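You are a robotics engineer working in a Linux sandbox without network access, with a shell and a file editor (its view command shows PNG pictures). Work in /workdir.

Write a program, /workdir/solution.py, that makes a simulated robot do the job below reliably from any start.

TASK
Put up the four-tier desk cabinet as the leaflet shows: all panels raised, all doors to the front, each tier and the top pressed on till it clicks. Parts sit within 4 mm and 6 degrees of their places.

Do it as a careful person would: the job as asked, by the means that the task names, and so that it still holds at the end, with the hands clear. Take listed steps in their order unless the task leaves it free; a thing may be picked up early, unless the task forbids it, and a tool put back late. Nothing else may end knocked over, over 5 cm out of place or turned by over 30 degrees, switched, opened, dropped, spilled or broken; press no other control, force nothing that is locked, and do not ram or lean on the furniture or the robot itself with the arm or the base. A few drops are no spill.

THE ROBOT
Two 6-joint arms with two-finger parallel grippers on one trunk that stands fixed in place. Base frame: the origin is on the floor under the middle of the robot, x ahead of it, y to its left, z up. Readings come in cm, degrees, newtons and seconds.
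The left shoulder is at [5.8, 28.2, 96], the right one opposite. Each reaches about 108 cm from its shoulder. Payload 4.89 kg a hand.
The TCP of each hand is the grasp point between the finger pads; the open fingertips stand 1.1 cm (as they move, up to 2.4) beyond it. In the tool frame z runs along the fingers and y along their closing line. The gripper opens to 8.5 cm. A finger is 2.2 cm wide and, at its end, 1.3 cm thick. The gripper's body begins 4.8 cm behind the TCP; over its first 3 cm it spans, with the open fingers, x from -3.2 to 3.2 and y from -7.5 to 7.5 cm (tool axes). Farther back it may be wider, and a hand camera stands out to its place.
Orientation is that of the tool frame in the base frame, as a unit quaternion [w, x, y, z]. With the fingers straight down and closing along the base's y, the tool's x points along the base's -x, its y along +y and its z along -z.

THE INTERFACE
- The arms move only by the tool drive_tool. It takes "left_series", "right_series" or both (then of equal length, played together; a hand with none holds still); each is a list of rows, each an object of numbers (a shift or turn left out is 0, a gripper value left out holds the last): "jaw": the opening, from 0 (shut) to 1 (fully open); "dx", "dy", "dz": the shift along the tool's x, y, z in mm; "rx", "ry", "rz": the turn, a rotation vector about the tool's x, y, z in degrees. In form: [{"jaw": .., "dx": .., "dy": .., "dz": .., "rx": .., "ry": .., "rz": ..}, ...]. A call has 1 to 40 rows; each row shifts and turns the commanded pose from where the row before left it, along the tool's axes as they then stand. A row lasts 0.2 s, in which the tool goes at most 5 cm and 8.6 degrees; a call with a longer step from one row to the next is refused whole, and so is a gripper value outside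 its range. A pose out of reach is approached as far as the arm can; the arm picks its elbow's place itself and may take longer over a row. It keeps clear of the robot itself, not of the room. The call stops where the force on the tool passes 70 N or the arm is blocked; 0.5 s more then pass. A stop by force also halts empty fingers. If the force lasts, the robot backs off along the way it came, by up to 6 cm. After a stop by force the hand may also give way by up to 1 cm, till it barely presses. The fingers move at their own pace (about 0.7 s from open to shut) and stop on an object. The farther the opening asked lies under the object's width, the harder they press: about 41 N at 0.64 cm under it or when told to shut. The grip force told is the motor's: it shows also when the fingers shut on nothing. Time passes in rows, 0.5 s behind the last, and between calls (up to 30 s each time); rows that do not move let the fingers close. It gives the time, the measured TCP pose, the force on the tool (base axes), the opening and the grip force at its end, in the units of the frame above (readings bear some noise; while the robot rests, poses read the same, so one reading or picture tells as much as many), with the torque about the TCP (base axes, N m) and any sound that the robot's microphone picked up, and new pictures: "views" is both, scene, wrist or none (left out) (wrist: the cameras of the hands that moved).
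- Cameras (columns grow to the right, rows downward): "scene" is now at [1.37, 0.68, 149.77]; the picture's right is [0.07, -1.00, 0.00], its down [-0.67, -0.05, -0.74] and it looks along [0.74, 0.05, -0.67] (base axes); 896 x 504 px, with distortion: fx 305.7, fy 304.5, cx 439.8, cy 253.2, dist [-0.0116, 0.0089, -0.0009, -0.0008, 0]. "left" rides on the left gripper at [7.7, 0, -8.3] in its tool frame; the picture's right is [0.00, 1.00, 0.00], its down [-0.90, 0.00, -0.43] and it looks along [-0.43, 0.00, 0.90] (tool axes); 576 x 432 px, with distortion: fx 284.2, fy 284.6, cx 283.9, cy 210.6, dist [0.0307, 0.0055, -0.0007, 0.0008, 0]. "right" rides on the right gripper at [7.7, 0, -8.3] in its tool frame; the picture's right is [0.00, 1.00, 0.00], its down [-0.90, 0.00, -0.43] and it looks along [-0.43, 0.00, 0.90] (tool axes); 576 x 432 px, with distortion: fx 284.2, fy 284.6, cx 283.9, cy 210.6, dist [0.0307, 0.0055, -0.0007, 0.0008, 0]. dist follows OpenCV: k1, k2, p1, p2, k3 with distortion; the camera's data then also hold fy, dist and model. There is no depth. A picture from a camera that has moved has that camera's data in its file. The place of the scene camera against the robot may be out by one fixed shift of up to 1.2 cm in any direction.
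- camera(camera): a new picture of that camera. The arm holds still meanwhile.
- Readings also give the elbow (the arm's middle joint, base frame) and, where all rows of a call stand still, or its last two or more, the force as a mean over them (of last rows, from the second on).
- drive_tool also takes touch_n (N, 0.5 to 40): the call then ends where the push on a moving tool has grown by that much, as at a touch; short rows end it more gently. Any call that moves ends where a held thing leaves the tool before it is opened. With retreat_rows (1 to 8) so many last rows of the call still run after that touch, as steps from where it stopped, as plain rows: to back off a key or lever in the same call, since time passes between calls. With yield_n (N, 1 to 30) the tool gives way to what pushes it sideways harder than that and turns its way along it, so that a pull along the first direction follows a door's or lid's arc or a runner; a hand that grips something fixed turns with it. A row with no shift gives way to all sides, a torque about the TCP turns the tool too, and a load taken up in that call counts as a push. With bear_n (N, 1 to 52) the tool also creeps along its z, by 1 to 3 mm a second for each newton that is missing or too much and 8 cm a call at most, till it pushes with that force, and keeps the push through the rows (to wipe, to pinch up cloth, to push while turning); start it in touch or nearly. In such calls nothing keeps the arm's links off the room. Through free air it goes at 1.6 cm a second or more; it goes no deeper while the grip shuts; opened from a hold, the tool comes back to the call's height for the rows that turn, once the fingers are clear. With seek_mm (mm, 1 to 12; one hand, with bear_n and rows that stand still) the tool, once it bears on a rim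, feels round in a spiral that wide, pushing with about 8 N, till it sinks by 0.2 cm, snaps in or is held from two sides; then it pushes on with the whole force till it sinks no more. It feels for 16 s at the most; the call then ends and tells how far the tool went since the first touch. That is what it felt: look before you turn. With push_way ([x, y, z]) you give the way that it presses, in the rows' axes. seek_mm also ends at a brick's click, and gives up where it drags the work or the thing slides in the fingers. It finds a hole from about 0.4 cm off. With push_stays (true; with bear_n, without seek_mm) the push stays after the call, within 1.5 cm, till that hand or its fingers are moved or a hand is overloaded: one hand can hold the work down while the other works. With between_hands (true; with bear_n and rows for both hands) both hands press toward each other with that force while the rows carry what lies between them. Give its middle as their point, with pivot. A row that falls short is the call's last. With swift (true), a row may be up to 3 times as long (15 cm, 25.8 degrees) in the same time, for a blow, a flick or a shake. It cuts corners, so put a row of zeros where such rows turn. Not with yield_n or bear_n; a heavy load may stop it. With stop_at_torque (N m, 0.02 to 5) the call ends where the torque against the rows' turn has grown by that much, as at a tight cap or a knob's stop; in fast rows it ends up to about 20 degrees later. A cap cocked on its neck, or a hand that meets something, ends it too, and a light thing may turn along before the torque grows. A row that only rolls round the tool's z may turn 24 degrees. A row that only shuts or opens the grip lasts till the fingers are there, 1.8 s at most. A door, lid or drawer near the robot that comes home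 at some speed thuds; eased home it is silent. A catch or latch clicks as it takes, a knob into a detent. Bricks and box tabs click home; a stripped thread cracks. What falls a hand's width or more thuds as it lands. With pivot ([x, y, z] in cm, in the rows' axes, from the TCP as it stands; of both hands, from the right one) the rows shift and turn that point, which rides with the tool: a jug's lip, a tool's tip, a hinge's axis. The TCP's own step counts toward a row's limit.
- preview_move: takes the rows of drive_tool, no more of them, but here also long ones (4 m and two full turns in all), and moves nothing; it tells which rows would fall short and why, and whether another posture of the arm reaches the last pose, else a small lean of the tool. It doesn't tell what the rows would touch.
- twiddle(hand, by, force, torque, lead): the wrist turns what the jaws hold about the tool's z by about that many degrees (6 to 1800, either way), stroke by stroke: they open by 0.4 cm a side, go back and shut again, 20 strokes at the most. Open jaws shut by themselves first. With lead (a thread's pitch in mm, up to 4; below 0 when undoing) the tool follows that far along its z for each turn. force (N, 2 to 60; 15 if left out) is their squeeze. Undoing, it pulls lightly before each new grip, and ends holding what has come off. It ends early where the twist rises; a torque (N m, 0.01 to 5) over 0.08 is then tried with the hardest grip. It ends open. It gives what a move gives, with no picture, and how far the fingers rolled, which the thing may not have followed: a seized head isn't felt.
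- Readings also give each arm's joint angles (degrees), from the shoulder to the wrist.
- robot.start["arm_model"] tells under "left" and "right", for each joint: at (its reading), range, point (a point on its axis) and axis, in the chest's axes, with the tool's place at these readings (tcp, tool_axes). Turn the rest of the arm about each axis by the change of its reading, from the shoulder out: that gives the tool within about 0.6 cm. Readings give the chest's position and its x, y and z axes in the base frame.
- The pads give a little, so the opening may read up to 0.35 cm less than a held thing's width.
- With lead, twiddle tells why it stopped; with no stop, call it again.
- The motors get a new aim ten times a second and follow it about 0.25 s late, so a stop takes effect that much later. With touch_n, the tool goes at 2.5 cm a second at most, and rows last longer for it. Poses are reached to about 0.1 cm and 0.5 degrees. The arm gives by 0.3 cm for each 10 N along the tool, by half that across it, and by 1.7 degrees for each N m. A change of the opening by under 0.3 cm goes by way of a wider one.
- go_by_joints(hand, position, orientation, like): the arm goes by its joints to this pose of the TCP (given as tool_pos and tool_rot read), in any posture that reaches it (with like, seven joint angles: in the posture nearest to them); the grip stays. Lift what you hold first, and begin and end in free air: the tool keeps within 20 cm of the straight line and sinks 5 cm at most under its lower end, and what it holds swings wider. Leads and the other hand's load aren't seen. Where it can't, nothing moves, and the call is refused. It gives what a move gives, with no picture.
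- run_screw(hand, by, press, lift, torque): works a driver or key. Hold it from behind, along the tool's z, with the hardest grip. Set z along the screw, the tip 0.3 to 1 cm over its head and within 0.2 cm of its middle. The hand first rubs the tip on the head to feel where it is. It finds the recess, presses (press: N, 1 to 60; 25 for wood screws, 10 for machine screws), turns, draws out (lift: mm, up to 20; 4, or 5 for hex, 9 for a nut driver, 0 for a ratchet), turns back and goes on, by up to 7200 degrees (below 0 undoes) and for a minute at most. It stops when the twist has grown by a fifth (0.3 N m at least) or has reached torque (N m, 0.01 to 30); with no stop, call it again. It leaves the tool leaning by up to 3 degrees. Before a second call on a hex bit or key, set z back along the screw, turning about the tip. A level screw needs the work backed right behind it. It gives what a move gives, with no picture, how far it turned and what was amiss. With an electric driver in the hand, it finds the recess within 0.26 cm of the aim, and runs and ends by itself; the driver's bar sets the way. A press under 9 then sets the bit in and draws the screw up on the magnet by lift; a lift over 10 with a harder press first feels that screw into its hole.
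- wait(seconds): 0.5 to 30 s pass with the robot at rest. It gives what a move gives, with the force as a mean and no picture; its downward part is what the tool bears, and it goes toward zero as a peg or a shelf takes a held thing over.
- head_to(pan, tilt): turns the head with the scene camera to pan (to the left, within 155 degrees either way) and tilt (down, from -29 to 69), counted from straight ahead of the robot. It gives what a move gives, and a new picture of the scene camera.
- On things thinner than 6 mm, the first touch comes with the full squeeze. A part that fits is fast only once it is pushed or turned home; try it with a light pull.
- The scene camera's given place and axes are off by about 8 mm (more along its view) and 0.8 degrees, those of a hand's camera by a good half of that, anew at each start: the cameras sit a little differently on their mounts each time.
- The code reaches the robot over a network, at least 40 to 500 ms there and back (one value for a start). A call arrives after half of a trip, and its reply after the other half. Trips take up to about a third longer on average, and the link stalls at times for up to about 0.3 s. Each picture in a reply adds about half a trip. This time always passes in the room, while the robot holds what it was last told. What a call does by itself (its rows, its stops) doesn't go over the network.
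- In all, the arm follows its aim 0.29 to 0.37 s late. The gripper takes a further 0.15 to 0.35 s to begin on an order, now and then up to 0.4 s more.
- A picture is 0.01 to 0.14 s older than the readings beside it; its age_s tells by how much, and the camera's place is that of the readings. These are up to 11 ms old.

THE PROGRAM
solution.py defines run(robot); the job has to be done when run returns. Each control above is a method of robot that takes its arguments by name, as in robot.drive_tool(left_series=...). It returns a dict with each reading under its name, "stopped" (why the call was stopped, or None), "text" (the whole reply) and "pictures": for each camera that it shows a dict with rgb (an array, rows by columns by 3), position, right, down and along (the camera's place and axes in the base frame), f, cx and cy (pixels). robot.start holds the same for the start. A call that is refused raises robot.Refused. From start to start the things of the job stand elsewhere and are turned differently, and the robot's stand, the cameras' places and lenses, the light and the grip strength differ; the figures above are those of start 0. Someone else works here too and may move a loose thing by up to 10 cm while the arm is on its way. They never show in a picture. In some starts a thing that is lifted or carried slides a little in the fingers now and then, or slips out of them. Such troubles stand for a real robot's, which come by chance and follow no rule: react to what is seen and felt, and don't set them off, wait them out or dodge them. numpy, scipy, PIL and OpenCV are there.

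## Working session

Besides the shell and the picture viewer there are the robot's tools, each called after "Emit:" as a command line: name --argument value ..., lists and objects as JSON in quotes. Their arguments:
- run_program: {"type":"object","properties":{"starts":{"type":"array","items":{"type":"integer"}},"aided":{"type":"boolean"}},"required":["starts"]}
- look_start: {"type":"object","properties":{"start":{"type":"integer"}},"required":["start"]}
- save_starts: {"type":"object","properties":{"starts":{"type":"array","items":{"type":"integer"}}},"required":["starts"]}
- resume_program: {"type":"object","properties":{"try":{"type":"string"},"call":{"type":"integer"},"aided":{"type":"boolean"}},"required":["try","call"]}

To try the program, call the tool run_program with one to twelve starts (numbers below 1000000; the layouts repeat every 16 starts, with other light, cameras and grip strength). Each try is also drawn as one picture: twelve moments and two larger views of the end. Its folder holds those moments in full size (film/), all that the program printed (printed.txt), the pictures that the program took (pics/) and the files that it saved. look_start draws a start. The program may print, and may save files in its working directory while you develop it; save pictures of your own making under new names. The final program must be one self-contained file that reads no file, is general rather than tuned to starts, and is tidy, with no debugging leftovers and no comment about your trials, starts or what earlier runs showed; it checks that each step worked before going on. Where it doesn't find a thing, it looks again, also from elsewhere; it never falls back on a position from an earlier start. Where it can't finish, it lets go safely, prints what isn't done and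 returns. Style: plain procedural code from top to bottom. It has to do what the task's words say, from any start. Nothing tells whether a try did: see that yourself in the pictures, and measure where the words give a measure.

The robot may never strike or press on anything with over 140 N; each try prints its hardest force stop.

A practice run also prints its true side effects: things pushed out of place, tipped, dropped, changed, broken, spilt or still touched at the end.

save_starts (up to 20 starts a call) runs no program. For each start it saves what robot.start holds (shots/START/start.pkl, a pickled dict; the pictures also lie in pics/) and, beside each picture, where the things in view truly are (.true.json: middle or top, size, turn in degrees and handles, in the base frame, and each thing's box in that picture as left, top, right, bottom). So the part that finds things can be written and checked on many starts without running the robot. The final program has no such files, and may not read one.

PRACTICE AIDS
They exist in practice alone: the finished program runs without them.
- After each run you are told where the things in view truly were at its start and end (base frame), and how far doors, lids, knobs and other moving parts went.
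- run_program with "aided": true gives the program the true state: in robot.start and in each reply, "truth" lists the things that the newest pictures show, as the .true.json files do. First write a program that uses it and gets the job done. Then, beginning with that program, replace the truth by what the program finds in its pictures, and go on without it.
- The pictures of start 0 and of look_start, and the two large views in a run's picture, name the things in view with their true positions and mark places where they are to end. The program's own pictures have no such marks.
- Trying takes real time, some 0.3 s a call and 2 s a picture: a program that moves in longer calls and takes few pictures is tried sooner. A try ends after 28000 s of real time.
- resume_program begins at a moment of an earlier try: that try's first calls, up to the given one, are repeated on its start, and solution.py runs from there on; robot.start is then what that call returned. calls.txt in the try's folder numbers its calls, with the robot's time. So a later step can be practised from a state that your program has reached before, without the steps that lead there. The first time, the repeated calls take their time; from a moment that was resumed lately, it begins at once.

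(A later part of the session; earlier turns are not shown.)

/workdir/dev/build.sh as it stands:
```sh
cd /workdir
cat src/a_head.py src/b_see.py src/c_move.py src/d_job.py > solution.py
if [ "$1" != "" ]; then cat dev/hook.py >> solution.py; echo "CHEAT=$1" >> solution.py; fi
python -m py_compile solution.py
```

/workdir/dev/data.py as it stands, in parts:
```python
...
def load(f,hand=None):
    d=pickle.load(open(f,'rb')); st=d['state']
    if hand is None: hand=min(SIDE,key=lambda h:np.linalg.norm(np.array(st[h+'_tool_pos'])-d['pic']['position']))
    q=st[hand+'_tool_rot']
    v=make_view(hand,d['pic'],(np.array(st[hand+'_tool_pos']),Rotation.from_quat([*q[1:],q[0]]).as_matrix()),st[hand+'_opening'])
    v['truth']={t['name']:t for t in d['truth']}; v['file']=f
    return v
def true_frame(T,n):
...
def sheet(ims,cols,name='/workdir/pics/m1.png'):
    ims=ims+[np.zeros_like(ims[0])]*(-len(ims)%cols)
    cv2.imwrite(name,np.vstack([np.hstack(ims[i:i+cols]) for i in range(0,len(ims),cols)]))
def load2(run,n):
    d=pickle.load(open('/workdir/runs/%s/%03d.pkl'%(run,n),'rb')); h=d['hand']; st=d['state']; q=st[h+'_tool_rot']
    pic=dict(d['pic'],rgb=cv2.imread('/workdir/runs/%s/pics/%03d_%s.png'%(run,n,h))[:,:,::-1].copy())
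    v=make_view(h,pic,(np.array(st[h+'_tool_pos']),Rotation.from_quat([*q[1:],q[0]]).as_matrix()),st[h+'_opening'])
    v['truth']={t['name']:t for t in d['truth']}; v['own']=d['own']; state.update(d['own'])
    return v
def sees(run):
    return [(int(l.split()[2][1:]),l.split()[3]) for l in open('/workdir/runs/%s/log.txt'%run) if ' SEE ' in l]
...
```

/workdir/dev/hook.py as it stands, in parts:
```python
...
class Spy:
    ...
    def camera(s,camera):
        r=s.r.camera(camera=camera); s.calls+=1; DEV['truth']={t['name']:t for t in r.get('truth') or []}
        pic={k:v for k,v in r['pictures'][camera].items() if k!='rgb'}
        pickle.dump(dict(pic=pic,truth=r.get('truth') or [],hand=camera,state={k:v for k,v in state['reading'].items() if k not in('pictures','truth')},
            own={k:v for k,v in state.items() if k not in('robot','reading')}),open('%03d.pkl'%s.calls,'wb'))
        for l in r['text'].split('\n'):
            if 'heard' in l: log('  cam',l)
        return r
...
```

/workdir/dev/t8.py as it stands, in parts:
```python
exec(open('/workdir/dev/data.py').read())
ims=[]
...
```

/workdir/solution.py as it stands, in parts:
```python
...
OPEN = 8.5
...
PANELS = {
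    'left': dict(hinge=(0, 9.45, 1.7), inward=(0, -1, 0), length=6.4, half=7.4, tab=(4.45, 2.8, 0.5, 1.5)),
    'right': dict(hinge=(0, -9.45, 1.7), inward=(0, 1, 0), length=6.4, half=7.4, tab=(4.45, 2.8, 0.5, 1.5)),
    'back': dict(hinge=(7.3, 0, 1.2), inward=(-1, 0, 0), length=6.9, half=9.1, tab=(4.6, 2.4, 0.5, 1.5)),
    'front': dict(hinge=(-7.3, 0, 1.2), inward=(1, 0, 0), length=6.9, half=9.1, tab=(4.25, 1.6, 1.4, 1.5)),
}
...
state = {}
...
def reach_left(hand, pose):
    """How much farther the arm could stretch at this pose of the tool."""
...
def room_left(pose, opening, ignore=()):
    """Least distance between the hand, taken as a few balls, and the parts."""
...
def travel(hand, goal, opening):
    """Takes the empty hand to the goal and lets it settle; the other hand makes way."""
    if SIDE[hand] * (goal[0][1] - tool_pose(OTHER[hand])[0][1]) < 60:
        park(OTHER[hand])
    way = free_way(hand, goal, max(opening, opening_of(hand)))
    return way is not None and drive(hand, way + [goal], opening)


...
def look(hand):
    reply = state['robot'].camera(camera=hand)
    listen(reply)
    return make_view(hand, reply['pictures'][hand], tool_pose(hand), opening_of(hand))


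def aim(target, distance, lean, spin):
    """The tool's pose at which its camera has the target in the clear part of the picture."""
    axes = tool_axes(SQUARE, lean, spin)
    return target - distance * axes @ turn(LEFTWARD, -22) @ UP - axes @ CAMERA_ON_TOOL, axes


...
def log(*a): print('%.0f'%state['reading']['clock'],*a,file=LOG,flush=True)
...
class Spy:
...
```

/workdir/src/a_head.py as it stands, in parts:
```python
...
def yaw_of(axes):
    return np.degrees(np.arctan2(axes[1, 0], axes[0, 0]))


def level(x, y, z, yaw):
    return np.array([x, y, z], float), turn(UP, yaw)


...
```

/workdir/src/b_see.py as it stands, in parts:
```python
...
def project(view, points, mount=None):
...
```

```bash
cd /workdir; ls runs/014_start1/*.pkl | wc -l; ls runs/014_start1/pics/*.png | wc -l; head -12 runs/014_start1/calls.txt | cut -c1-200; grep -v '^[0-9]*    #' runs/014_start1/log.txt | cut -c1-150
```

```text
71
74
1 1.8 s drive_tool
2 3.7 s drive_tool
3 3.9 s camera
4 6.2 s drive_tool
5 8.6 s drive_tool
6 8.7 s camera
7 14.7 s drive_tool
8 21.2 s drive_tool
9 22.8 s drive_tool
10 26.0 s drive_tool
11 26.1 s camera
12 31.2 s drive_tool
0 survey
23 calibrate left
37  -> calibrate True
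37 calibrate right
53  -> calibrate False
53 survey
65 calibrate left
82  -> calibrate True
82 calibrate right
99  -> calibrate False
99 survey
111 calibrate left
128  -> calibrate True
128 calibrate right
144  -> calibrate False
144 survey
156 calibrate left
172  -> calibrate True
172 calibrate right
188  -> calibrate True
188 build_base
191 SEE #85 green [ 76.26 -20.97  73.99  -2.88] 0.93 ffff err [-0.04  0.03 -0.01  0.16] [0, 0, 0, 0, 0, 0]
191 slide right green [ 75.2  -44.27  73.99   0.  ]
191 take right [ 76.26 -20.97  73.99  -2.88] [ -0.62  -5.     4.8  180.  ] 0.45 2.4 1.8
198  -> take True
207 SEE #94 green [ 75.07 -44.22  73.99   0.18] 0.95 fff? err [-0.03 -0.02 -0.01  0.18] [0, 0, 0, 0, 0, 0]
207 unfold right white
210 SEE #96 white [80.21  2.24 73.99 -0.17] 0.91 ffff err [-0.05  0.01 -0.01  0.14] [0, 0, 0, 0, 0, 0]
210 slide right white [ 75.2  -21.27  73.99   0.  ]
210 take right [80.21  2.24 73.99 -0.17] [ -0.62  -5.     4.8  180.  ] 0.45 2.4 1.8
217  -> take True
227 SEE #105 white [ 75.14 -21.32  73.99  -0.26] 0.91 ffff err [-0.13  0.01 -0.01  0.04] [0, 0, 0, 0, 0, 0]
227 raise_panel right white left
253 SEE #119 white [ 75.04 -21.24  73.99   0.04] 0.80 Ufff err [-0.1  -0.01 -0.01  0.34] [90, 0, 0, 0, 0, 0]
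253 raise_panel right white right
280 SEE #133 white [ 75.01 -21.    73.99   0.04] 0.74 ?Uf? err [-0.12  0.3  -0.01  0.35] [90, 90, 0, 0, 0, 0]
280 raise_panel right white back
304 SEE #147 white [ 75.25 -21.44  73.99   0.02] 0.63 UU?? err [-0.11 -0.24 -0.01  0.33] [90, 90, 90, 0, 0, 0]
304 raise_panel right white front
328 SEE #161 white [ 75.23 -21.39  73.99  -0.06] 0.60 U??U err [-0.14 -0.22 -0.01  0.24] [90, 90, 90, 90, 0, 0]
329 SEE #163 white [ 75.24 -21.08  73.99   0.09] 0.64 ?U?U err [-0.13  0.08 -0.01  0.39] [90, 90, 90, 90, 0, 0]
329 slide right white [78.2   2.23 73.99  0.  ]
329 take right [ 75.37 -21.17  73.99  -0.3 ] [ -3.52  -9.45   7.52 180.  ] 0.45 2.4 3.5
337  -> take True
346 SEE #172 white [78.1   2.43 73.99 -0.24] 0.55 ?U?U err [-0.13  0.3  -0.01  0.07] [90, 90, 90, 90, 0, 0]
346 stack_tier blue white
346 unfold left blue
353 SEE #175 blue [75.78 23.99 73.99 -0.99] 0.95 ffff err [-0.09  0.03 -0.01 -0.08] [0, 0, 0, 0, 0, 0]
353 slide left blue [75.2  37.23 73.99  0.  ]
353 take left [75.78 23.99 73.99 -0.99] [ -0.62   5.     4.8  180.  ] 0.45 2.4 1.8
359  -> take True
367 SEE #184 blue [75.26 37.26 73.99  0.16] 0.94 ffff err [-0.04  0.06 -0.01  0.16] [0, 0, 0, 0, 0, 0]
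367 raise_panel left blue right
394 SEE #198 blue [75.16 37.12 73.99  0.72] 0.83 fUff err [-0.04  0.05 -0.01  0.11] [0, 90, 0, 0, 0, 0]
394 raise_panel left blue left
421 SEE #212 blue [75.14 37.02 73.99  1.09] 0.72 U?ff err [-0.06 -0.18 -0.01  0.49] [90, 90, 0, 0, 0, 0]
421 raise_panel left blue back
445 SEE #226 blue [75.61 37.28 73.99  0.63] 0.86 ??Uf err [-0.03  0.01 -0.01  0.32] [90, 90, 90, 0, 0, 0]
445 raise_panel left blue front
470 SEE #240 blue [75.56 37.29 73.99  0.64] 0.84 ??UU err [-0.04  0.09 -0.01  0.14] [90, 90, 90, 90, 0, 0]
473 SEE #242 white [78.02  1.99 73.99 -0.16] 0.41 ???? err [-0.21 -0.15 -0.01  0.14] [90, 90, 90, 90, 0, 0]
476 SEE #244 blue [75.55 37.01 73.99  0.66] 0.65 U?UU err [-0.05 -0.19 -0.01  0.16] [90, 90, 90, 90, 0, 0]
476 take left [75.6  37.2  73.99  0.5 ] [ -3.52   9.45   7.52 180.  ] 0.42 2.4 3.5
484  -> take True
484 carry left blue [ -3.52   9.45   7.52 180.  ] [78.23  2.13 81.59 -0.3 ]
489  -> carry True
489 seat left [ -3.52   9.45   7.52 180.  ] [78.23  2.13 81.59 -0.3 ]
493  -> seat True
496 press_home left [78.23  2.13 81.59 -0.3 ] 0
503 stack_tier green blue
503 unfold right green
509 SEE #261 green [ 75.05 -44.21  73.99   0.15] 0.95 fff? err [-0.05 -0.01 -0.01  0.15] [0, 0, 0, 0, 0, 0]
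509 raise_panel right green left
535 SEE #275 green [ 75.04 -44.05  73.99   0.08] 0.80 Uff? err [-0.03 -0.05 -0.01  0.38] [90, 0, 0, 0, 0, 0]
535 raise_panel right green right
562 SEE #289 green [ 75.13 -43.97  73.99  -0.01] 0.75 ?Uf? err [ 0.    0.29 -0.01  0.29] [90, 90, 0, 0, 0, 0]
562 raise_panel right green back
587 SEE #303 green [ 75.35 -44.49  73.99   0.37] 0.57 U?Uf err [ 0.05 -0.26 -0.01  0.37] [90, 90, 90, 0, 0, 0]
587 raise_panel right green front
611 SEE #317 green [ 75.33 -44.24  73.99   0.45] 0.70 ??UU err [ 0.03  0.03 -0.01  0.45] [90, 90, 90, 90, 0, 0]
614 SEE #319 blue [78.22  2.16 81.59 -0.04] 0.72 ??UU err [-0.01 -0.04 -0.01  0.27] [90, 90, 90, 90, 0, 0]
618 SEE #321 green [ 75.33 -44.26  73.99   0.39] 0.65 ??UU err [ 0.03  0.   -0.01  0.39] [90, 90, 90, 90, 0, 0]
618 take right [ 75.3  -44.27  73.99   0.  ] [ -3.52  -9.45   7.52 180.  ] 0.42 2.4 3.5
626  -> take True
626 carry right green [ -3.52  -9.45   7.52 180.  ] [78.23  2.2  89.19 -0.3 ]
632  -> carry True
632 seat right [ -3.52  -9.45   7.52 180.  ] [78.23  2.2  89.19 -0.3 ]
636  -> seat True
639 press_home right [78.23  2.2  89.19 -0.3 ] 1
646 stack_tier pink green
646 unfold left pink
653 SEE #338 pink [96.65 25.   73.99 -1.33] 0.86 ffff err [-0.05  0.07 -0.01 -0.12] [0, 0, 0, 0, 0, 0]
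653 slide left pink [75.2  37.23 73.99  0.  ]
653 take left [96.65 25.   73.99 -1.33] [ -0.62   5.     4.8  180.  ] 0.45 2.4 1.8
659  -> take True
669 SEE #347 pink [75.11 37.19 73.99 -0.04] 0.92 ffff err [-0.06  0.06 -0.01  0.27] [0, 0, 0, 0, 0, 0]
669 raise_panel left pink right
696 SEE #361 pink [75.15 37.05 73.99 -0.25] 0.84 fUff err [-0.09  0.05 -0.01  0.05] [0, 90, 0, 0, 0, 0]
696 raise_panel left pink left
724 SEE #375 pink [75.25 37.05 73.99  0.23] 0.95 ??ff err [-0.05  0.05 -0.01  0.23] [90, 90, 0, 0, 0, 0]
724 raise_panel left pink back
748 SEE #389 pink [75.63 36.93 73.99  0.32] 0.90 ??Uf err [-0.04  0.03 -0.01  0.01] [90, 90, 90, 0, 0, 0]
748 raise_panel left pink front
772 SEE #403 pink [75.59 36.7  73.99  0.65] 0.70 U?UU err [-0.04 -0.17 -0.01  0.35] [90, 90, 90, 90, 0, 0]
776 SEE #405 green [78.08  1.95 89.19 -0.26] 0.59 U?UU err [-0.02 -0.19 -0.01  0.24] [90, 90, 90, 90, 0, 0]
780 SEE #407 pink [75.58 36.93 73.99  0.58] 0.83 ??UU err [-0.05  0.06 -0.01  0.27] [90, 90, 90, 90, 0, 0]
780 take left [75.63 36.87 73.99  0.3 ] [ -3.52   9.45   7.52 180.  ] 0.42 2.4 3.5
788  -> take True
788 carry left pink [ -3.52   9.45   7.52 180.  ] [78.1   2.13 96.79 -0.5 ]
794  -> carry True
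794 seat left [ -3.52   9.45   7.52 180.  ] [78.1   2.13 96.79 -0.5 ]
798  -> seat True
801 press_home left [78.1   2.13 96.79 -0.5 ] 2
811 stack_top pink
818 SEE #425 pink [78.15  2.01 96.79 -0.19] 0.61 U?UU err [ 0.05 -0.12 -0.01  0.42] [90, 90, 90, 90, 0, 0]
823 SEE #427 top [ 94.3  -25.89  73.99   1.75] 0.97  err [-0.1   0.01 -0.01 -0.25] [-1, -1, -1, -1, -1, -1]
823 take right [ 94.3  -25.89  73.99   1.75] [ -0.    -0.82   3.78 -90.  ] 1.2999999999999998 3.6 2.2
831  -> take True
834 carry right top [ -0.    -0.82   3.78 -90.  ] [ 78.1    2.13 104.39  -0.61]
840  -> carry True
840 seat right [ -0.    -0.82   3.78 -90.  ] [ 78.1    2.13 104.39  -0.61]
844  -> seat True
853 END 4 73.99 66.39541009602691 (np.float64(-54.774649672698025), np.float64(54.29135910146442)) {'left': array([ 0.  ,  0.14, -0.87, -0.06,  0.18, 
```

```bash
cd /workdir; python - <<'E'
import re
s=open('dev/data.py').read()
s=s.replace("""    pic=dict(d['pic'],rgb=cv2.imread('/workdir/runs/%s/pics/%03d_%s.png'%(run,n,h))[:,:,::-1].copy())""",
"""    if 'rgb' in d['pic']: pic=d['pic']
    elif 'png' in d: pic=dict(d['pic'],rgb=cv2.imdecode(d['png'],1)[:,:,::-1].copy())
    else:
        ks=sorted(glob.glob('/workdir/runs/%s/[0-9]*.pkl'%run)); ps=[p for p in sorted(glob.glob('/workdir/runs/%s/pics/*.png'%run)) if '/000_' not in p]
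        p=ps[ks.index('/workdir/runs/%s/%03d.pkl'%(run,n))]; assert h in p
        pic=dict(d['pic'],rgb=cv2.imread(p)[:,:,::-1].copy())""")
open('dev/data.py','w').write(s)
s=open('dev/hook.py').read()
s=s.replace("pickle.dump(dict(pic=pic,","pickle.dump(dict(pic=pic,png=cv2.imencode('.png',r['pictures'][camera]['rgb'][:,:,::-1])[1],")
open('dev/hook.py','w').write(s)
E
cat dev/t8.py; python dev/t8.py; echo; python - <<'E'
import pickle
d=pickle.load(open('/workdir/runs/014_start1/161.pkl','rb'))
for t in d['truth']:
    if 'white' in t['name']: print(t)
print({k:v for k,v in d['pic'].items()})
E
```

```text
exec(open('/workdir/dev/data.py').read())
ims=[]
for k,n in [(161,'white'),(242,'white'),(240,'blue'),(405,'green'),(425,'pink'),(303,'green')]:
    v=load2('014_start1',k); t=true_frame(v['truth'],n); t[0][0]-=0.05; up={p:a>45 for p,a in true_angles(v['truth'],n).items()}
    ims.append(draw(v,[(n,t,up)],2.2,(400,290)))
sheet(ims,2)

{'name': 'white desk tier', 'centre': [75.4, -21.2, 75.2], 'size': [20.0, 15.6, 2.4], 'yaw': -90.0, 'tilt': 0, 'foot_top_z': [74.0, 76.4]}
{'name': 'white desk tier door frame', 'centre': [68.2, -21.1, 78.3], 'handles': [[68.2, -21.1, 81.8]], 'moves': 'turns', 'axis': [-0.01, -1.0, 0.0], 'pivot': [68.1, -21.1, 75.2], 'now': 90.0, 'shut_open': [0.0, 90.0]}
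{'name': 'white desk tier right door', 'centre': [68.1, -25.1, 78.7], 'handles': [[67.1, -21.6, 79.4]], 'moves': 'turns', 'axis': [0.0, 0.0, 1.0], 'pivot': [68.1, -29.3, 76.1], 'now': -0.0, 'shut_open': [0.0, 95.0]}
{'name': 'white desk tier left door', 'centre': [68.1, -17.1, 78.7], 'handles': [[67.2, -20.6, 79.4]], 'moves': 'turns', 'axis': [0.0, 0.0, -1.0], 'pivot': [68.2, -12.9, 76.1], 'now': -0.0, 'shut_open': [0.0, 95.0]}
{'name': 'white desk tier right side panel', 'centre': [75.3, -30.6, 78.9], 'handles': [[75.3, -31.6, 80.1]], 'moves': 'turns', 'axis': [1.0, -0.01, 0.0], 'pivot': [75.3, -30.6, 75.7], 'now': 90.0, 'shut_open': [0.0, 90.0]}
{'name': 'white desk tier left side panel', 'centre': [75.4, -11.7, 78.9], 'handles': [[75.4, -10.7, 80.1]], 'moves': 'turns', 'axis': [-1.0, 0.01, 0.0], 'pivot': [75.4, -11.7, 75.7], 'now': 90.0, 'shut_open': [0.0, 90.0]}
{'name': 'white desk tier back panel', 'centre': [82.6, -21.2, 78.6], 'handles': [[83.6, -21.2, 79.7]], 'moves': 'turns', 'axis': [0.01, 1.0, 0.0], 'pivot': [82.6, -21.2, 75.2], 'now': 90.0, 'shut_open': [0.0, 90.0]}
{'position': array([ 65.22, -21.25,  99.08]), 'right': array([-4.0e-04,  1.0e+00,  1.9e-03]), 'down': array([ 9.034e-01, -5.000e-04,  4.288e-01]), 'along': array([ 0.4288,  0.0018, -0.9034]), 'f': 284.2, 'cx': 283.9, 'cy': 210.6, 'fy': 284.6, 'dist': array([ 0.0307,  0.0055, -0.0007,  0.0008,  0.    ]), 'model': 'radial', 'age_s': 0.048}
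```

View /workdir/pics/m1.png

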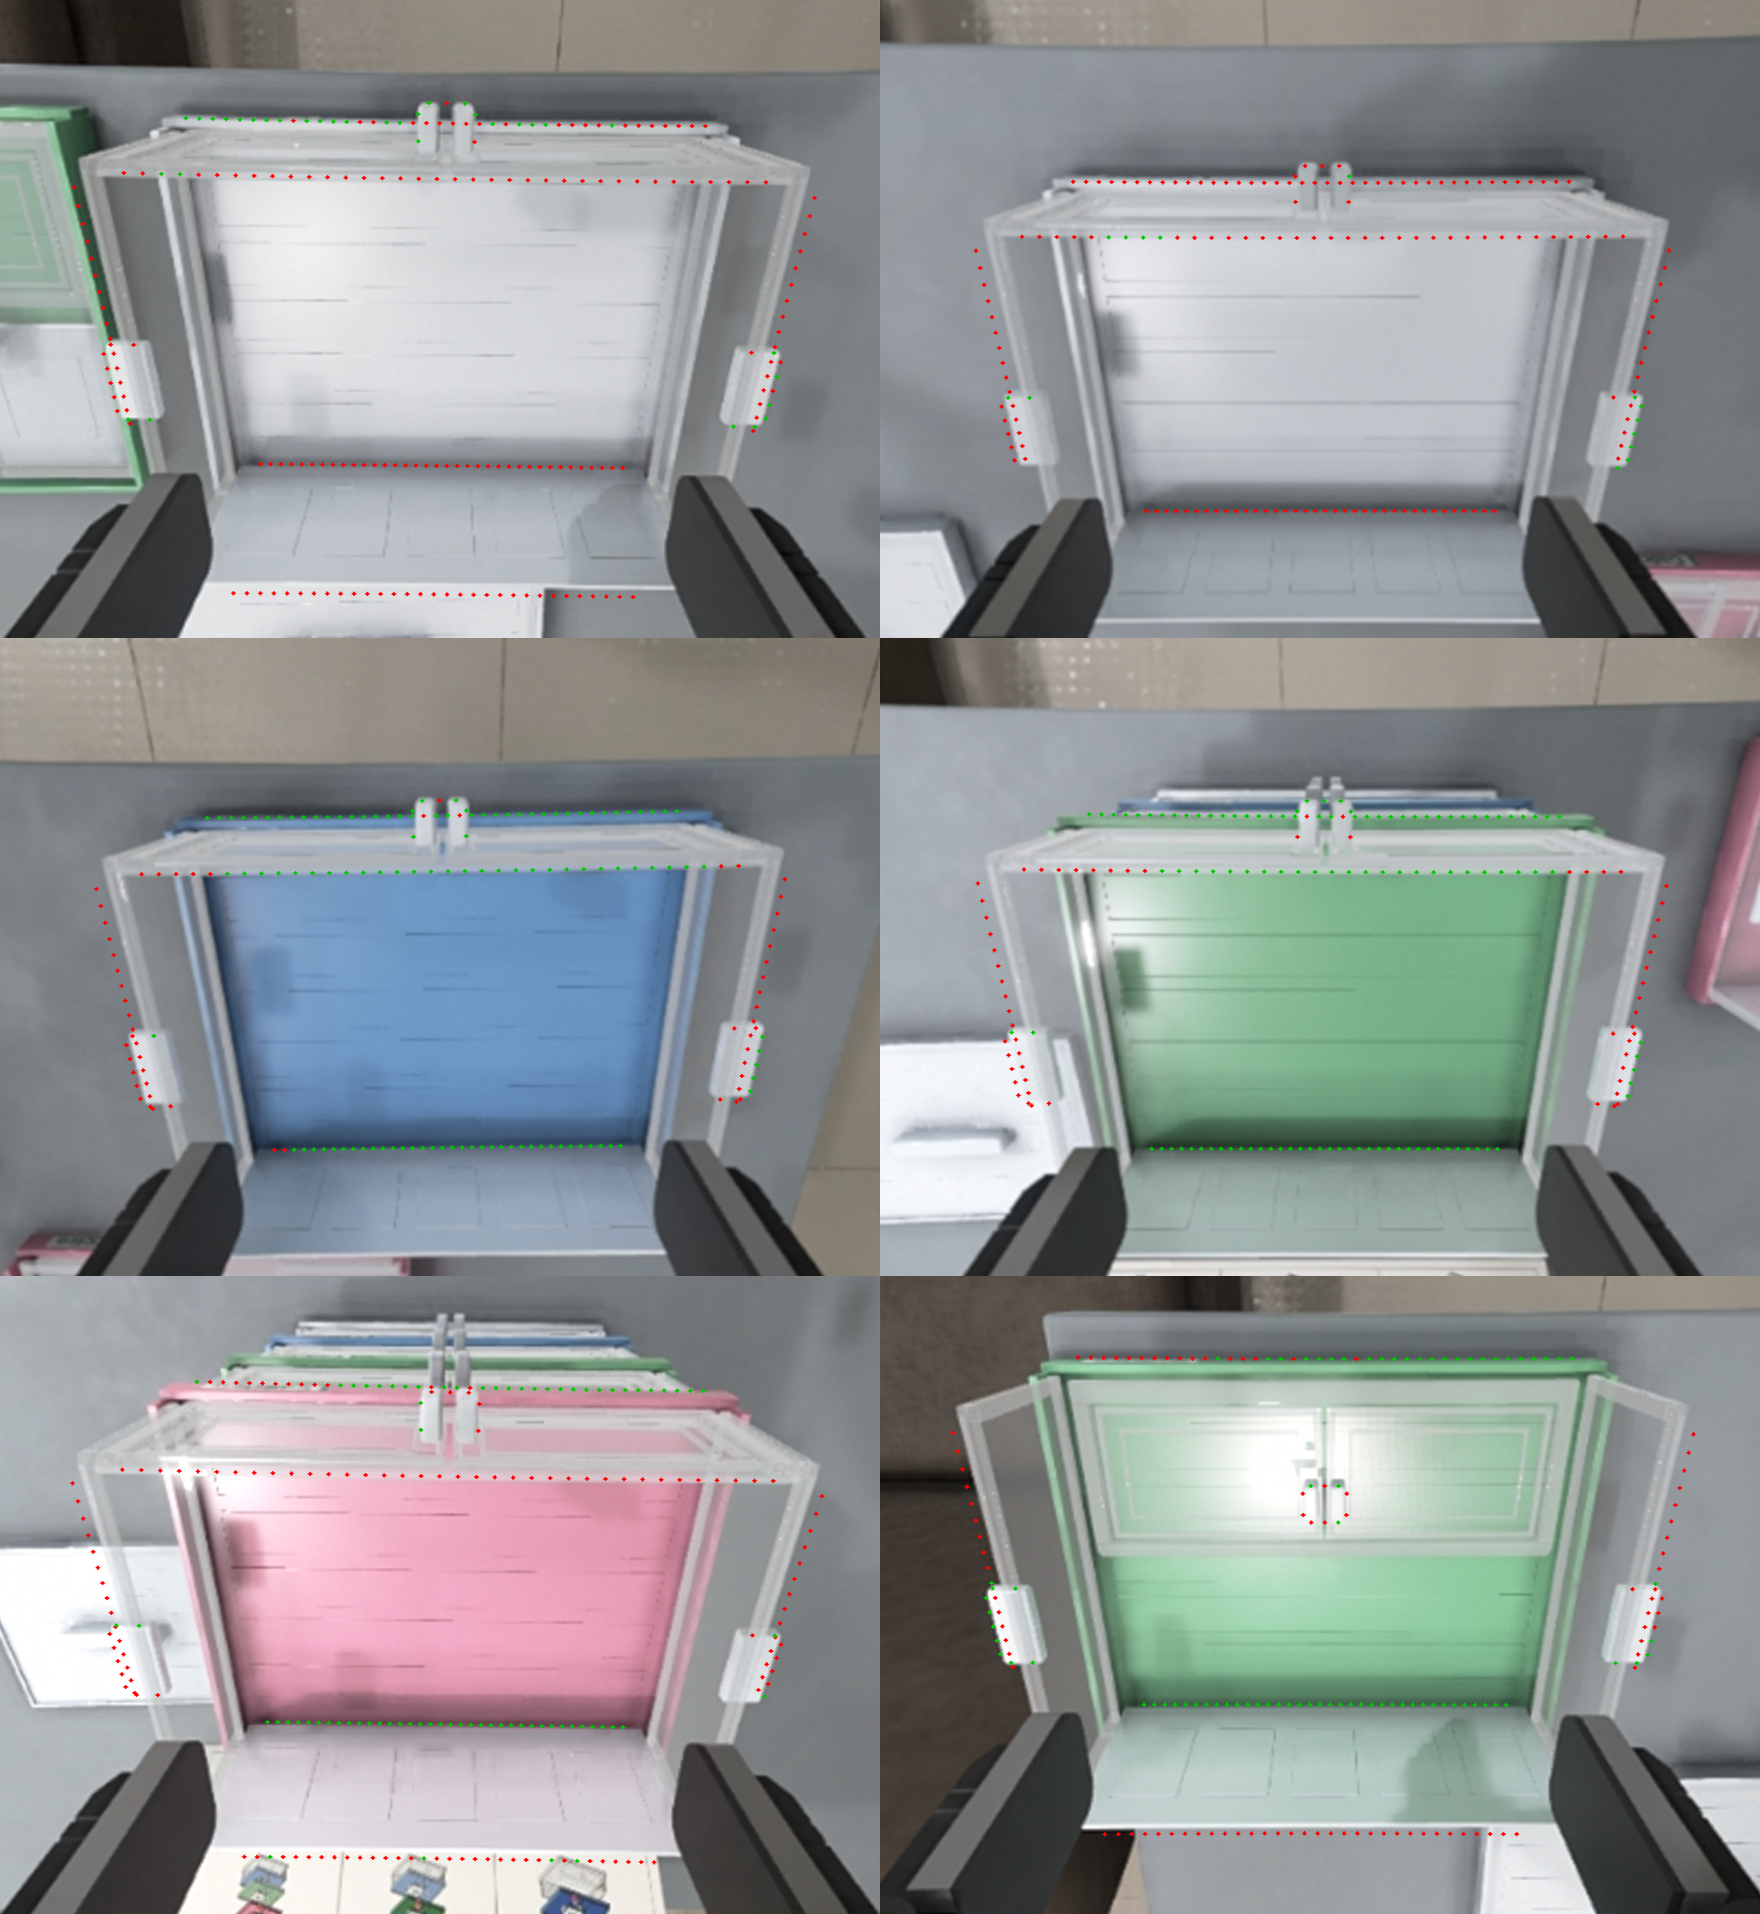

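```bash
cd /workdir; cat > dev/t9.py <<'E'
exec(open('/workdir/dev/data.py').read())
S=36
def rect(v,fr,w):
    us=np.arange(-10.5,10.5,1/S); vs=np.arange(-12,12,1/S)
    g=np.stack(np.meshgrid(us,vs,[w],indexing='ij'),-1)[:,:,0]
    px=project(v,fr[0]+g@fr[1].T).astype(np.float32)
    return cv2.remap(v['rgb'],px[...,0],px[...,1],cv2.INTER_CUBIC).astype(float)
def grid(im):
    im=np.clip(im,0,255).astype(np.uint8)[:,:,::-1].copy()
    for u in range(-10,11):
        for v in range(-11,12):
            cv2.circle(im,(int((v+12)*S),int((u+10.5)*S)),1,(0,0,255),-1)
        cv2.putText(im,str(u),(0,int((u+10.5)*S)+4),0,.4,(0,0,255))
    for v in range(-11,12): cv2.putText(im,str(v),(int((v+12)*S)-6,10),0,.4,(0,0,255))
    return im
sets=[[(161,'white'),(163,'white'),(172,'white'),(242,'white')],[(240,'blue'),(244,'blue'),(317,'green'),(321,'green'),(403,'pink'),(407,'pink'),(319,'blue')]]
ims=[]
for w in (8.0,1.0):
  for s in sets:
    acc=[]
    for k,n in s:
        v=load2('014_start1',k); t=true_frame(v['truth'],n); t[0][0]-=0.05; t=level(*t[0],yaw_of(t[1])+0.2)
        acc.append(rect(v,t,w))
    ims.append(grid((np.mean(acc,0)-60)*1.5))
sheet(ims,2)
E
python dev/t9.py
```

```text
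(no output)
```

View /workdir/pics/m1.png

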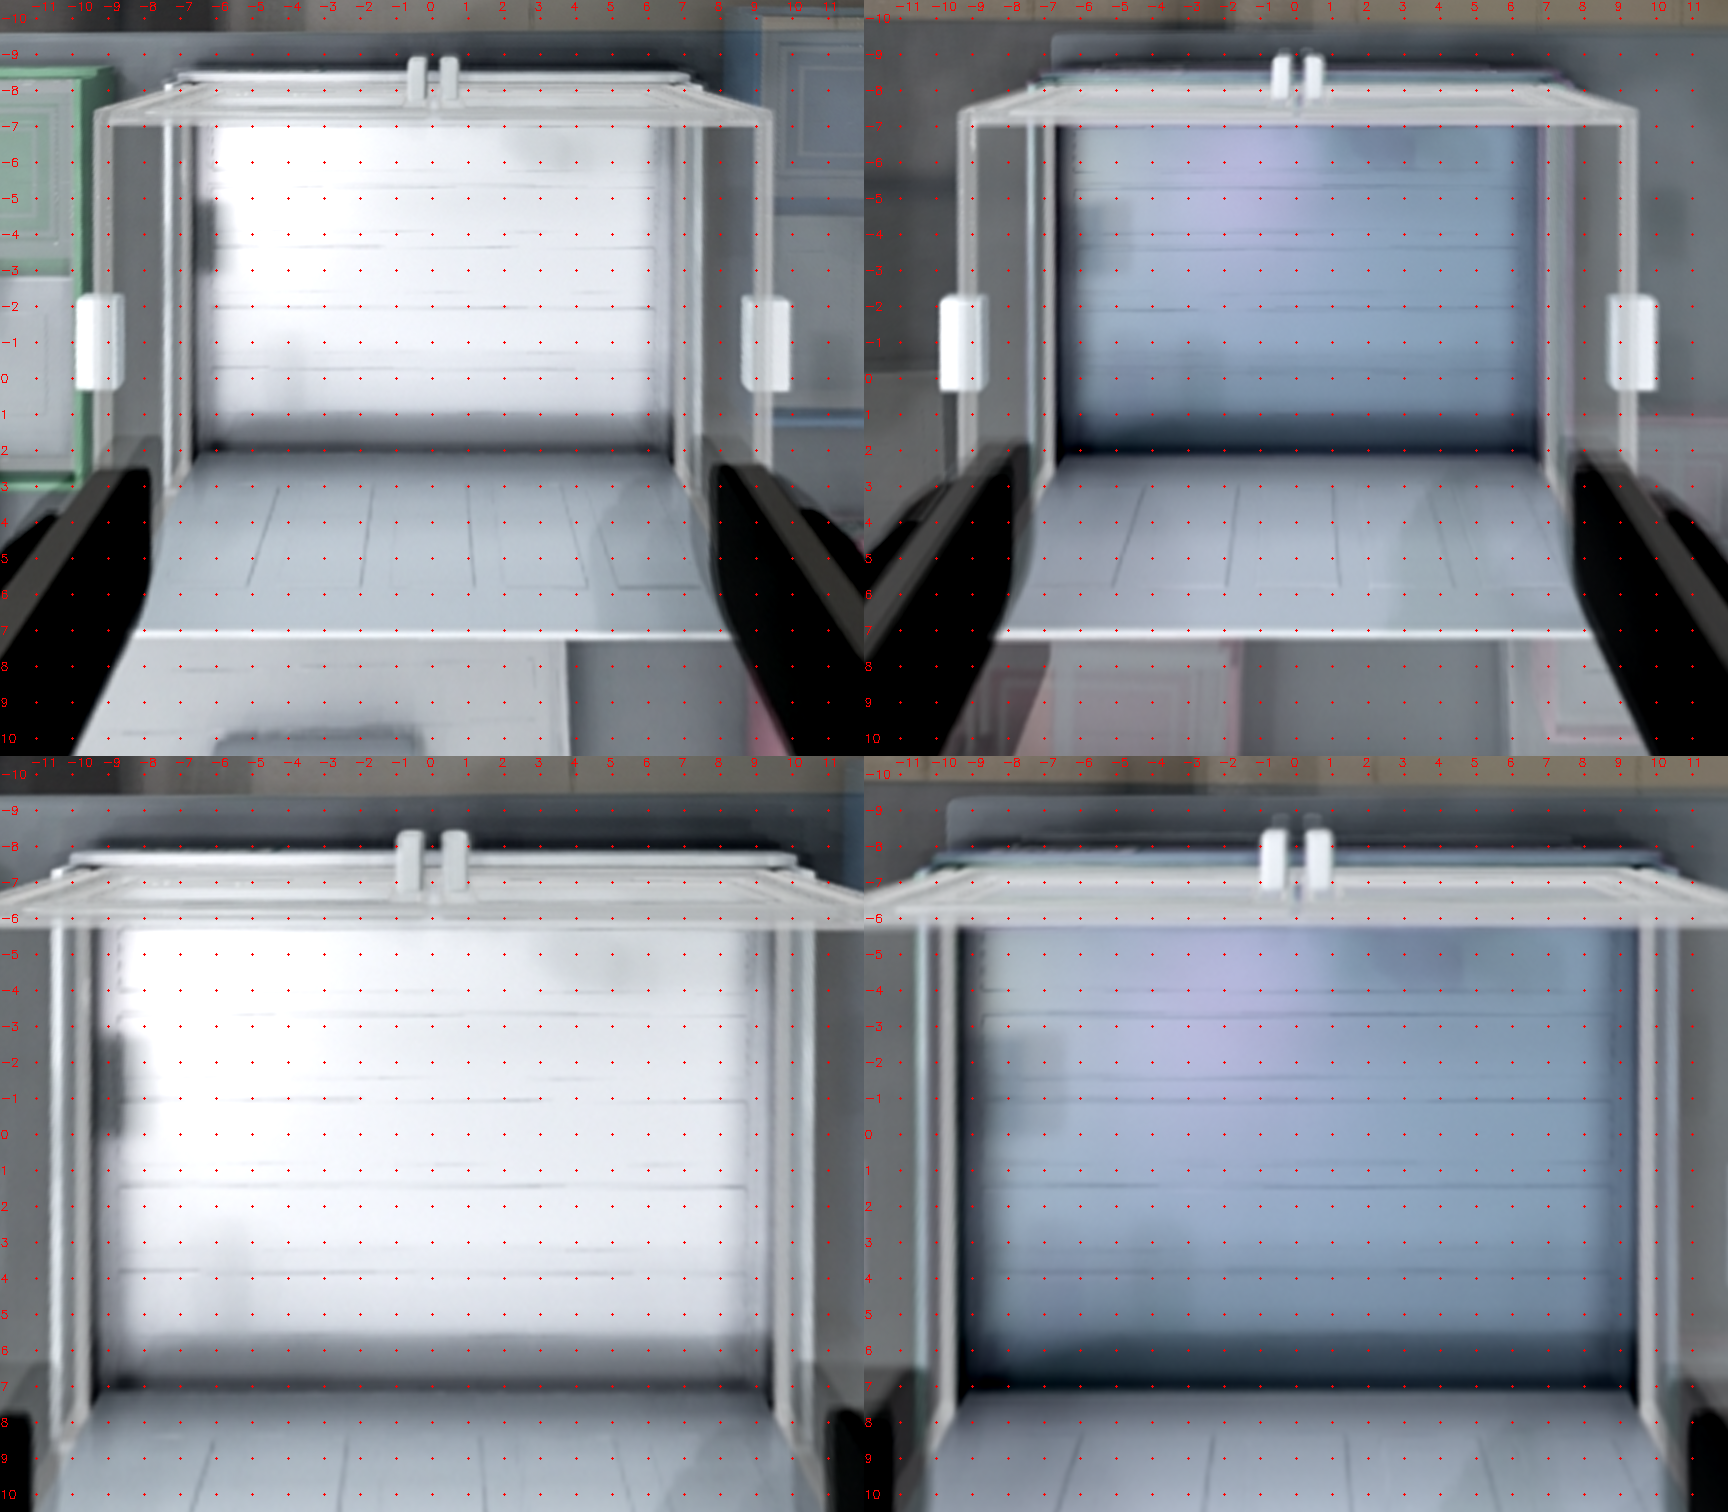

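```bash
cd /workdir; grep -n -A12 'carry left blue' runs/014_start1/log.txt | cut -c1-170; python - <<'E'
import cv2,numpy as np
ims=[cv2.imread('/workdir/runs/014_start1/pics/%s.png'%n) for n in ('290_left','371_right','462_left','485_right')]
ims=[cv2.resize(i,None,fx=1.5,fy=1.5,interpolation=cv2.INTER_CUBIC) for i in ims]
cv2.imwrite('/workdir/pics/m1.png',np.vstack([np.hstack(ims[:2]),np.hstack(ims[2:])]))
E
```

```text
263:484 carry left blue [ -3.52   9.45   7.52 180.  ] [78.23  2.13 81.59 -0.3 ]
264-484    #249 l 20  [74.87 11.6  91.71] F [-0.2, 0.3, -2.2] op 0.4
265-489  -> carry True
266-489 seat left [ -3.52   9.45   7.52 180.  ] [78.23  2.13 81.59 -0.3 ]
267-489    #251 l 2  [74.82 11.66 90.22] F [0.6, -0.4, -1.8] op 0.4
268-490    #252 l 13 {'touch_n': 4} [74.77 11.67 89.03] F [0.2, -0.3, 0.7] op 0.4 stopped in row 12 (left hand): the force on the tool changed by as much as was asked; th
269-493  -> seat True
270-493    #253 l 1  [74.74 11.65 88.96] F [-0.5, 0.7, 1.1] op 2.43
271-494    #254 l 2  [74.72 11.65 94.96] F [-0.4, 0.0, -0.2] op 2.43
272-496 press_home left [78.23  2.13 81.59 -0.3 ] 0
273-496    #255 l 4  [77.95  2.15 93.96] F [0.4, 0.1, 0.5] op 0.02
274-497    #256 l 2  [78.17  2.13 87.09] F [0.0, -0.1, 0.0] op 0.02
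275-498    #257 l 14 {'touch_n': 4} [77.96  2.02 85.02] F [-0.2, 0.2, 0.7] op 0.02 heard: snap stopped in row 14 (left hand): the force on the tool changed by as much as 
```

View /workdir/pics/m1.png

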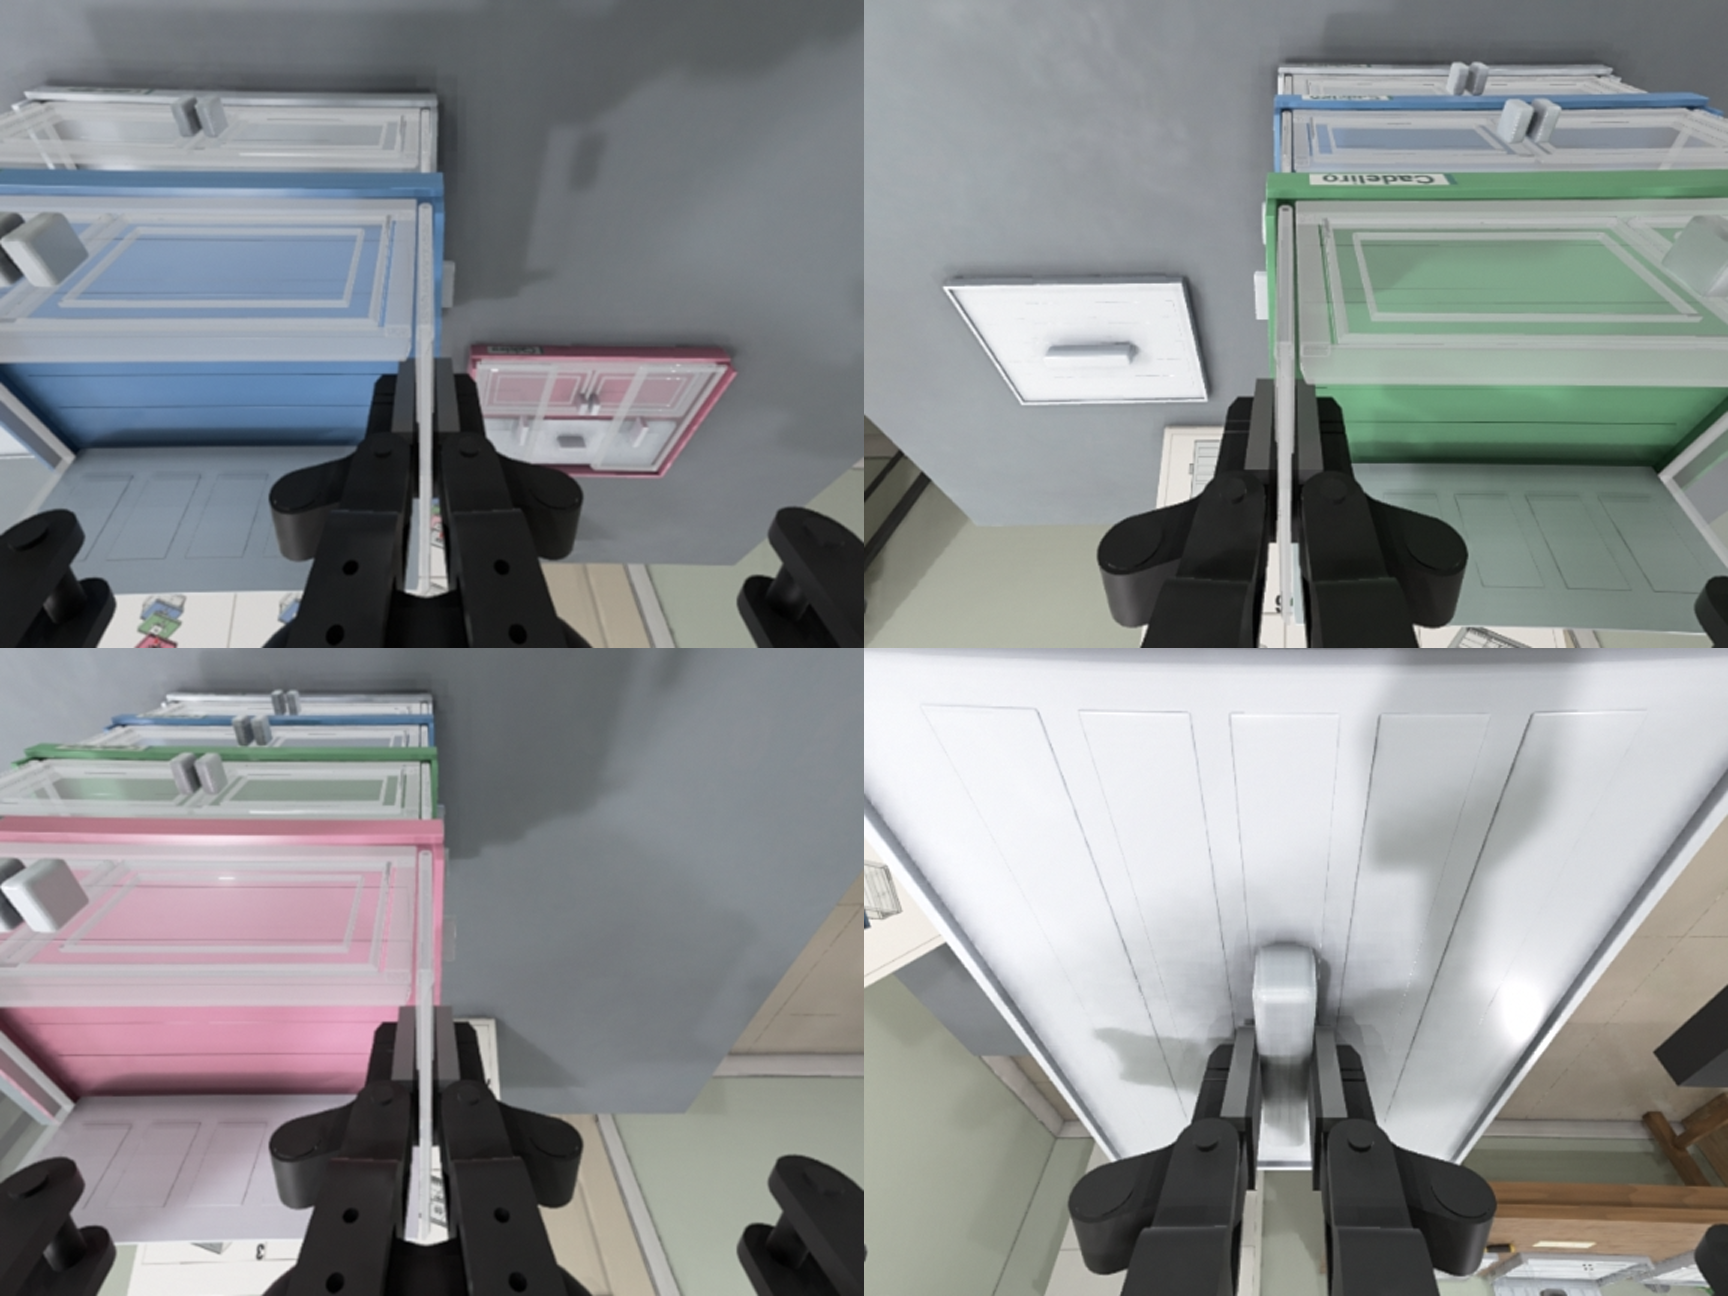

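```bash
cd /workdir; cat > dev/resume.py <<'E'
"""usage: resume.py run n cheat < body   -> solution.py that starts with the state saved at camera call n"""
import sys,pickle,base64,subprocess,textwrap
run,n,cheat=sys.argv[1:4]
own=pickle.load(open('/workdir/runs/%s/%03d.pkl'%(run,int(n)),'rb'))['own']
subprocess.run(['sh','/workdir/dev/build.sh',cheat],check=True)
body=textwrap.indent(sys.stdin.read(),'    ')
open('/workdir/solution.py','a').write('''
import base64
def run(robot):
    state.update(pickle.loads(base64.b64decode(%r)))
    state['robot']=Spy(robot); state['robot'].calls=%d
    state['reading']=robot.start
    state['reading']=robot.wait(seconds=0.5); state['robot'].calls+=1
%s
'''%(base64.b64encode(pickle.dumps(own)),int(n),body))
E
python dev/resume.py 014_start1 407 True <<'E'
state['raised']['pink']=dict.fromkeys(PANELS,True)
for hand,name,views in (('left','pink',[(27,0,12),(27,0,26),(27,-30,0),(27,30,10),(25,-80,0),(27,80,0),(36,0,0),(44,0,5),(44,-35,15),(27,0,40)]),
                        ('right','green',[(27,0,12),(27,0,26),(27,-30,20),(27,30,20),(27,-75,0),(36,0,25)])):
    for d,spin,lean in views:
        pose=aim(state['frames'][name][0],d,lean,spin)
        if reach_left(hand,pose)>0 and room_left(pose,OPEN)>2 and travel(hand,pose,OPEN):
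            look(hand); log('SEE #%d'%state['robot'].calls,name,d,spin,lean)
E
```

```text
(no output)
```

Emit:
resume_program --try "014_start1" --call 407 --aided true

```text
start 1: the program ran to its end; ended at 827 s after 34 calls; force stops 0; side effects: none; picture: runs/015_start1/film.png
truly, at the start (base frame, cm): white desk tier middle [80.3, 2.2, 75.2], turned -90.0 degrees; blue desk tier middle [75.9, 24.0, 75.2], turned -91.0 degrees; green desk tier middle [76.3, -21.0, 75.2], turned -93.0 degrees; pink desk tier middle [96.7, 24.9, 75.2], turned -91.0 degrees; desk cabinet top middle [94.4, -25.9, 75.3], turned -88.0 degrees; blue desk tier right door middle [72.1, 20.0, 75.3], turned to -0.0 degrees (shut 0.0, open 95.0); green desk tier right door middle [72.4, -24.8, 75.3], turned to -0.0 degrees (shut 0.0, open 95.0); blue desk tier door frame middle [71.7, 24.0, 75.2], turned to -0.0 degrees (shut 0.0, open 90.0); green desk tier right side panel middle [75.9, -27.2, 75.8], turned to -0.0 degrees (shut 0.0, open 90.0); green desk tier door frame middle [72.2, -20.7, 75.2], turned to -0.0 degrees (shut 0.0, open 90.0); blue desk tier left door middle [72.2, 28.1, 75.3], turned to -0.0 degrees (shut 0.0, open 95.0); blue desk tier right side panel middle [75.7, 17.7, 75.8], turned to -0.0 degrees (shut 0.0, open 90.0); green desk tier left door middle [72.8, -16.7, 75.3], turned to -0.0 degrees (shut 0.0, open 95.0); blue desk tier left side panel middle [76.0, 30.2, 75.8], turned to -0.0 degrees (shut 0.0, open 90.0); green desk tier back panel middle [80.1, -21.2, 75.2], turned to -0.0 degrees (shut 0.0, open 90.0); green desk tier left side panel middle [76.6, -14.7, 75.8], turned to -0.0 degrees (shut 0.0, open 90.0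)
truly, at the end (base frame, cm): white desk tier middle [78.1, 2.1, 75.2], turned -90.0 degrees; blue desk tier middle [78.1, 2.1, 82.8], turned -90.0 degrees; green desk tier middle [78.1, 2.1, 90.4], turned -90.0 degrees; pink desk tier middle [75.6, 37.0, 75.2], turned -90.0 degrees; desk cabinet top middle [94.4, -25.9, 75.3], turned -88.0 degrees; green desk tier door frame middle [70.9, 2.1, 93.5], turned to 90.0 degrees (shut 0.0, open 90.0); green desk tier right door middle [70.8, -1.9, 93.9], turned to 0.0 degrees (shut 0.0, open 95.0); green desk tier left door middle [70.9, 6.2, 93.9], turned to 0.0 degrees (shut 0.0, open 95.0); green desk tier right side panel middle [78.1, -7.4, 94.1], turned to 90.0 degrees (shut 0.0, open 90.0); green desk tier left side panel middle [78.2, 11.5, 94.1], turned to 90.0 degrees (shut 0.0, open 90.0); blue desk tier left door middle [70.9, 6.1, 86.3], turned to 0.0 degrees (shut 0.0, open 95.0); blue desk tier right door middle [70.9, -1.9, 86.3], turned to 0.0 degrees (shut 0.0, open 95.0); blue desk tier door frame middle [70.9, 2.1, 85.9], turned to 90.0 degrees (shut 0.0, open 90.0); green desk tier back panel middle [85.4, 2.0, 93.8], turned to 90.0 degrees (shut 0.0, open 90.0); blue desk tier right side panel middle [78.1, -7.4, 86.5], turned to 90.0 degrees (shut 0.0, open 90.0); blue desk tier left side panel middle [78.2, 11.5, 86.5], turned to 90.0 degrees (shut 0.0, open 90.0)
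truly, parts that move: blue desk tier right door turns from 0 (shut) to 95 (open) degrees: -0 at the start, -0 to -0 on the way, 0 at the end; green desk tier right door turns from 0 (shut) to 95 (open) degrees: -0 at the start, -0 to -0 on the way, 0 at the end; blue desk tier door frame turns from 0 (shut) to 90 (open) degrees: -0 at the start, -0 to 90 on the way, 90 at the end; green desk tier right side panel turns from 0 (shut) to 90 (open) degrees: -0 at the start, -0 to 90 on the way, 90 at the end; green desk tier door frame turns from 0 (shut) to 90 (open) degrees: -0 at the start, -0 to 90 on the way, 90 at the end; blue desk tier left door turns from 0 (shut) to 95 (open) degrees: -0 at the start, -0 to -0 on the way, 0 at the end; blue desk tier right side panel turns from 0 (shut) to 90 (open) degrees: -0 at the start, -0 to 90 on the way, 90 at the end; green desk tier left door turns from 0 (shut) to 95 (open) degrees: -0 at the start, -0 to -0 on the way, 0 at the end
```

```bash
cd /workdir; grep SEE runs/015_start1/log.txt; cat > dev/t10.py <<'E'
exec(open('/workdir/dev/data.py').read())
ims=[]
for k,n in sees('015_start1'):
    v=load2('015_start1',k); ims.append(v['rgb'][:,:,::-1].copy())
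sheet([cv2.resize(i,None,fx=.8,fy=.8,interpolation=cv2.INTER_AREA) for i in ims],4)
E
python dev/t10.py
```

```text
782 SEE #410 pink 27 0 12
784 SEE #412 pink 27 0 26
786 SEE #414 pink 27 -30 0
789 SEE #416 pink 27 30 10
792 SEE #418 pink 25 -80 0
798 SEE #420 pink 27 80 0
801 SEE #422 pink 36 0 0
803 SEE #424 pink 44 0 5
805 SEE #426 pink 44 -35 15
808 SEE #428 pink 27 0 40
813 SEE #431 green 27 0 12
815 SEE #433 green 27 0 26
817 SEE #435 green 27 -30 20
820 SEE #437 green 27 30 20
824 SEE #439 green 27 -75 0
827 SEE #441 green 36 0 25
```

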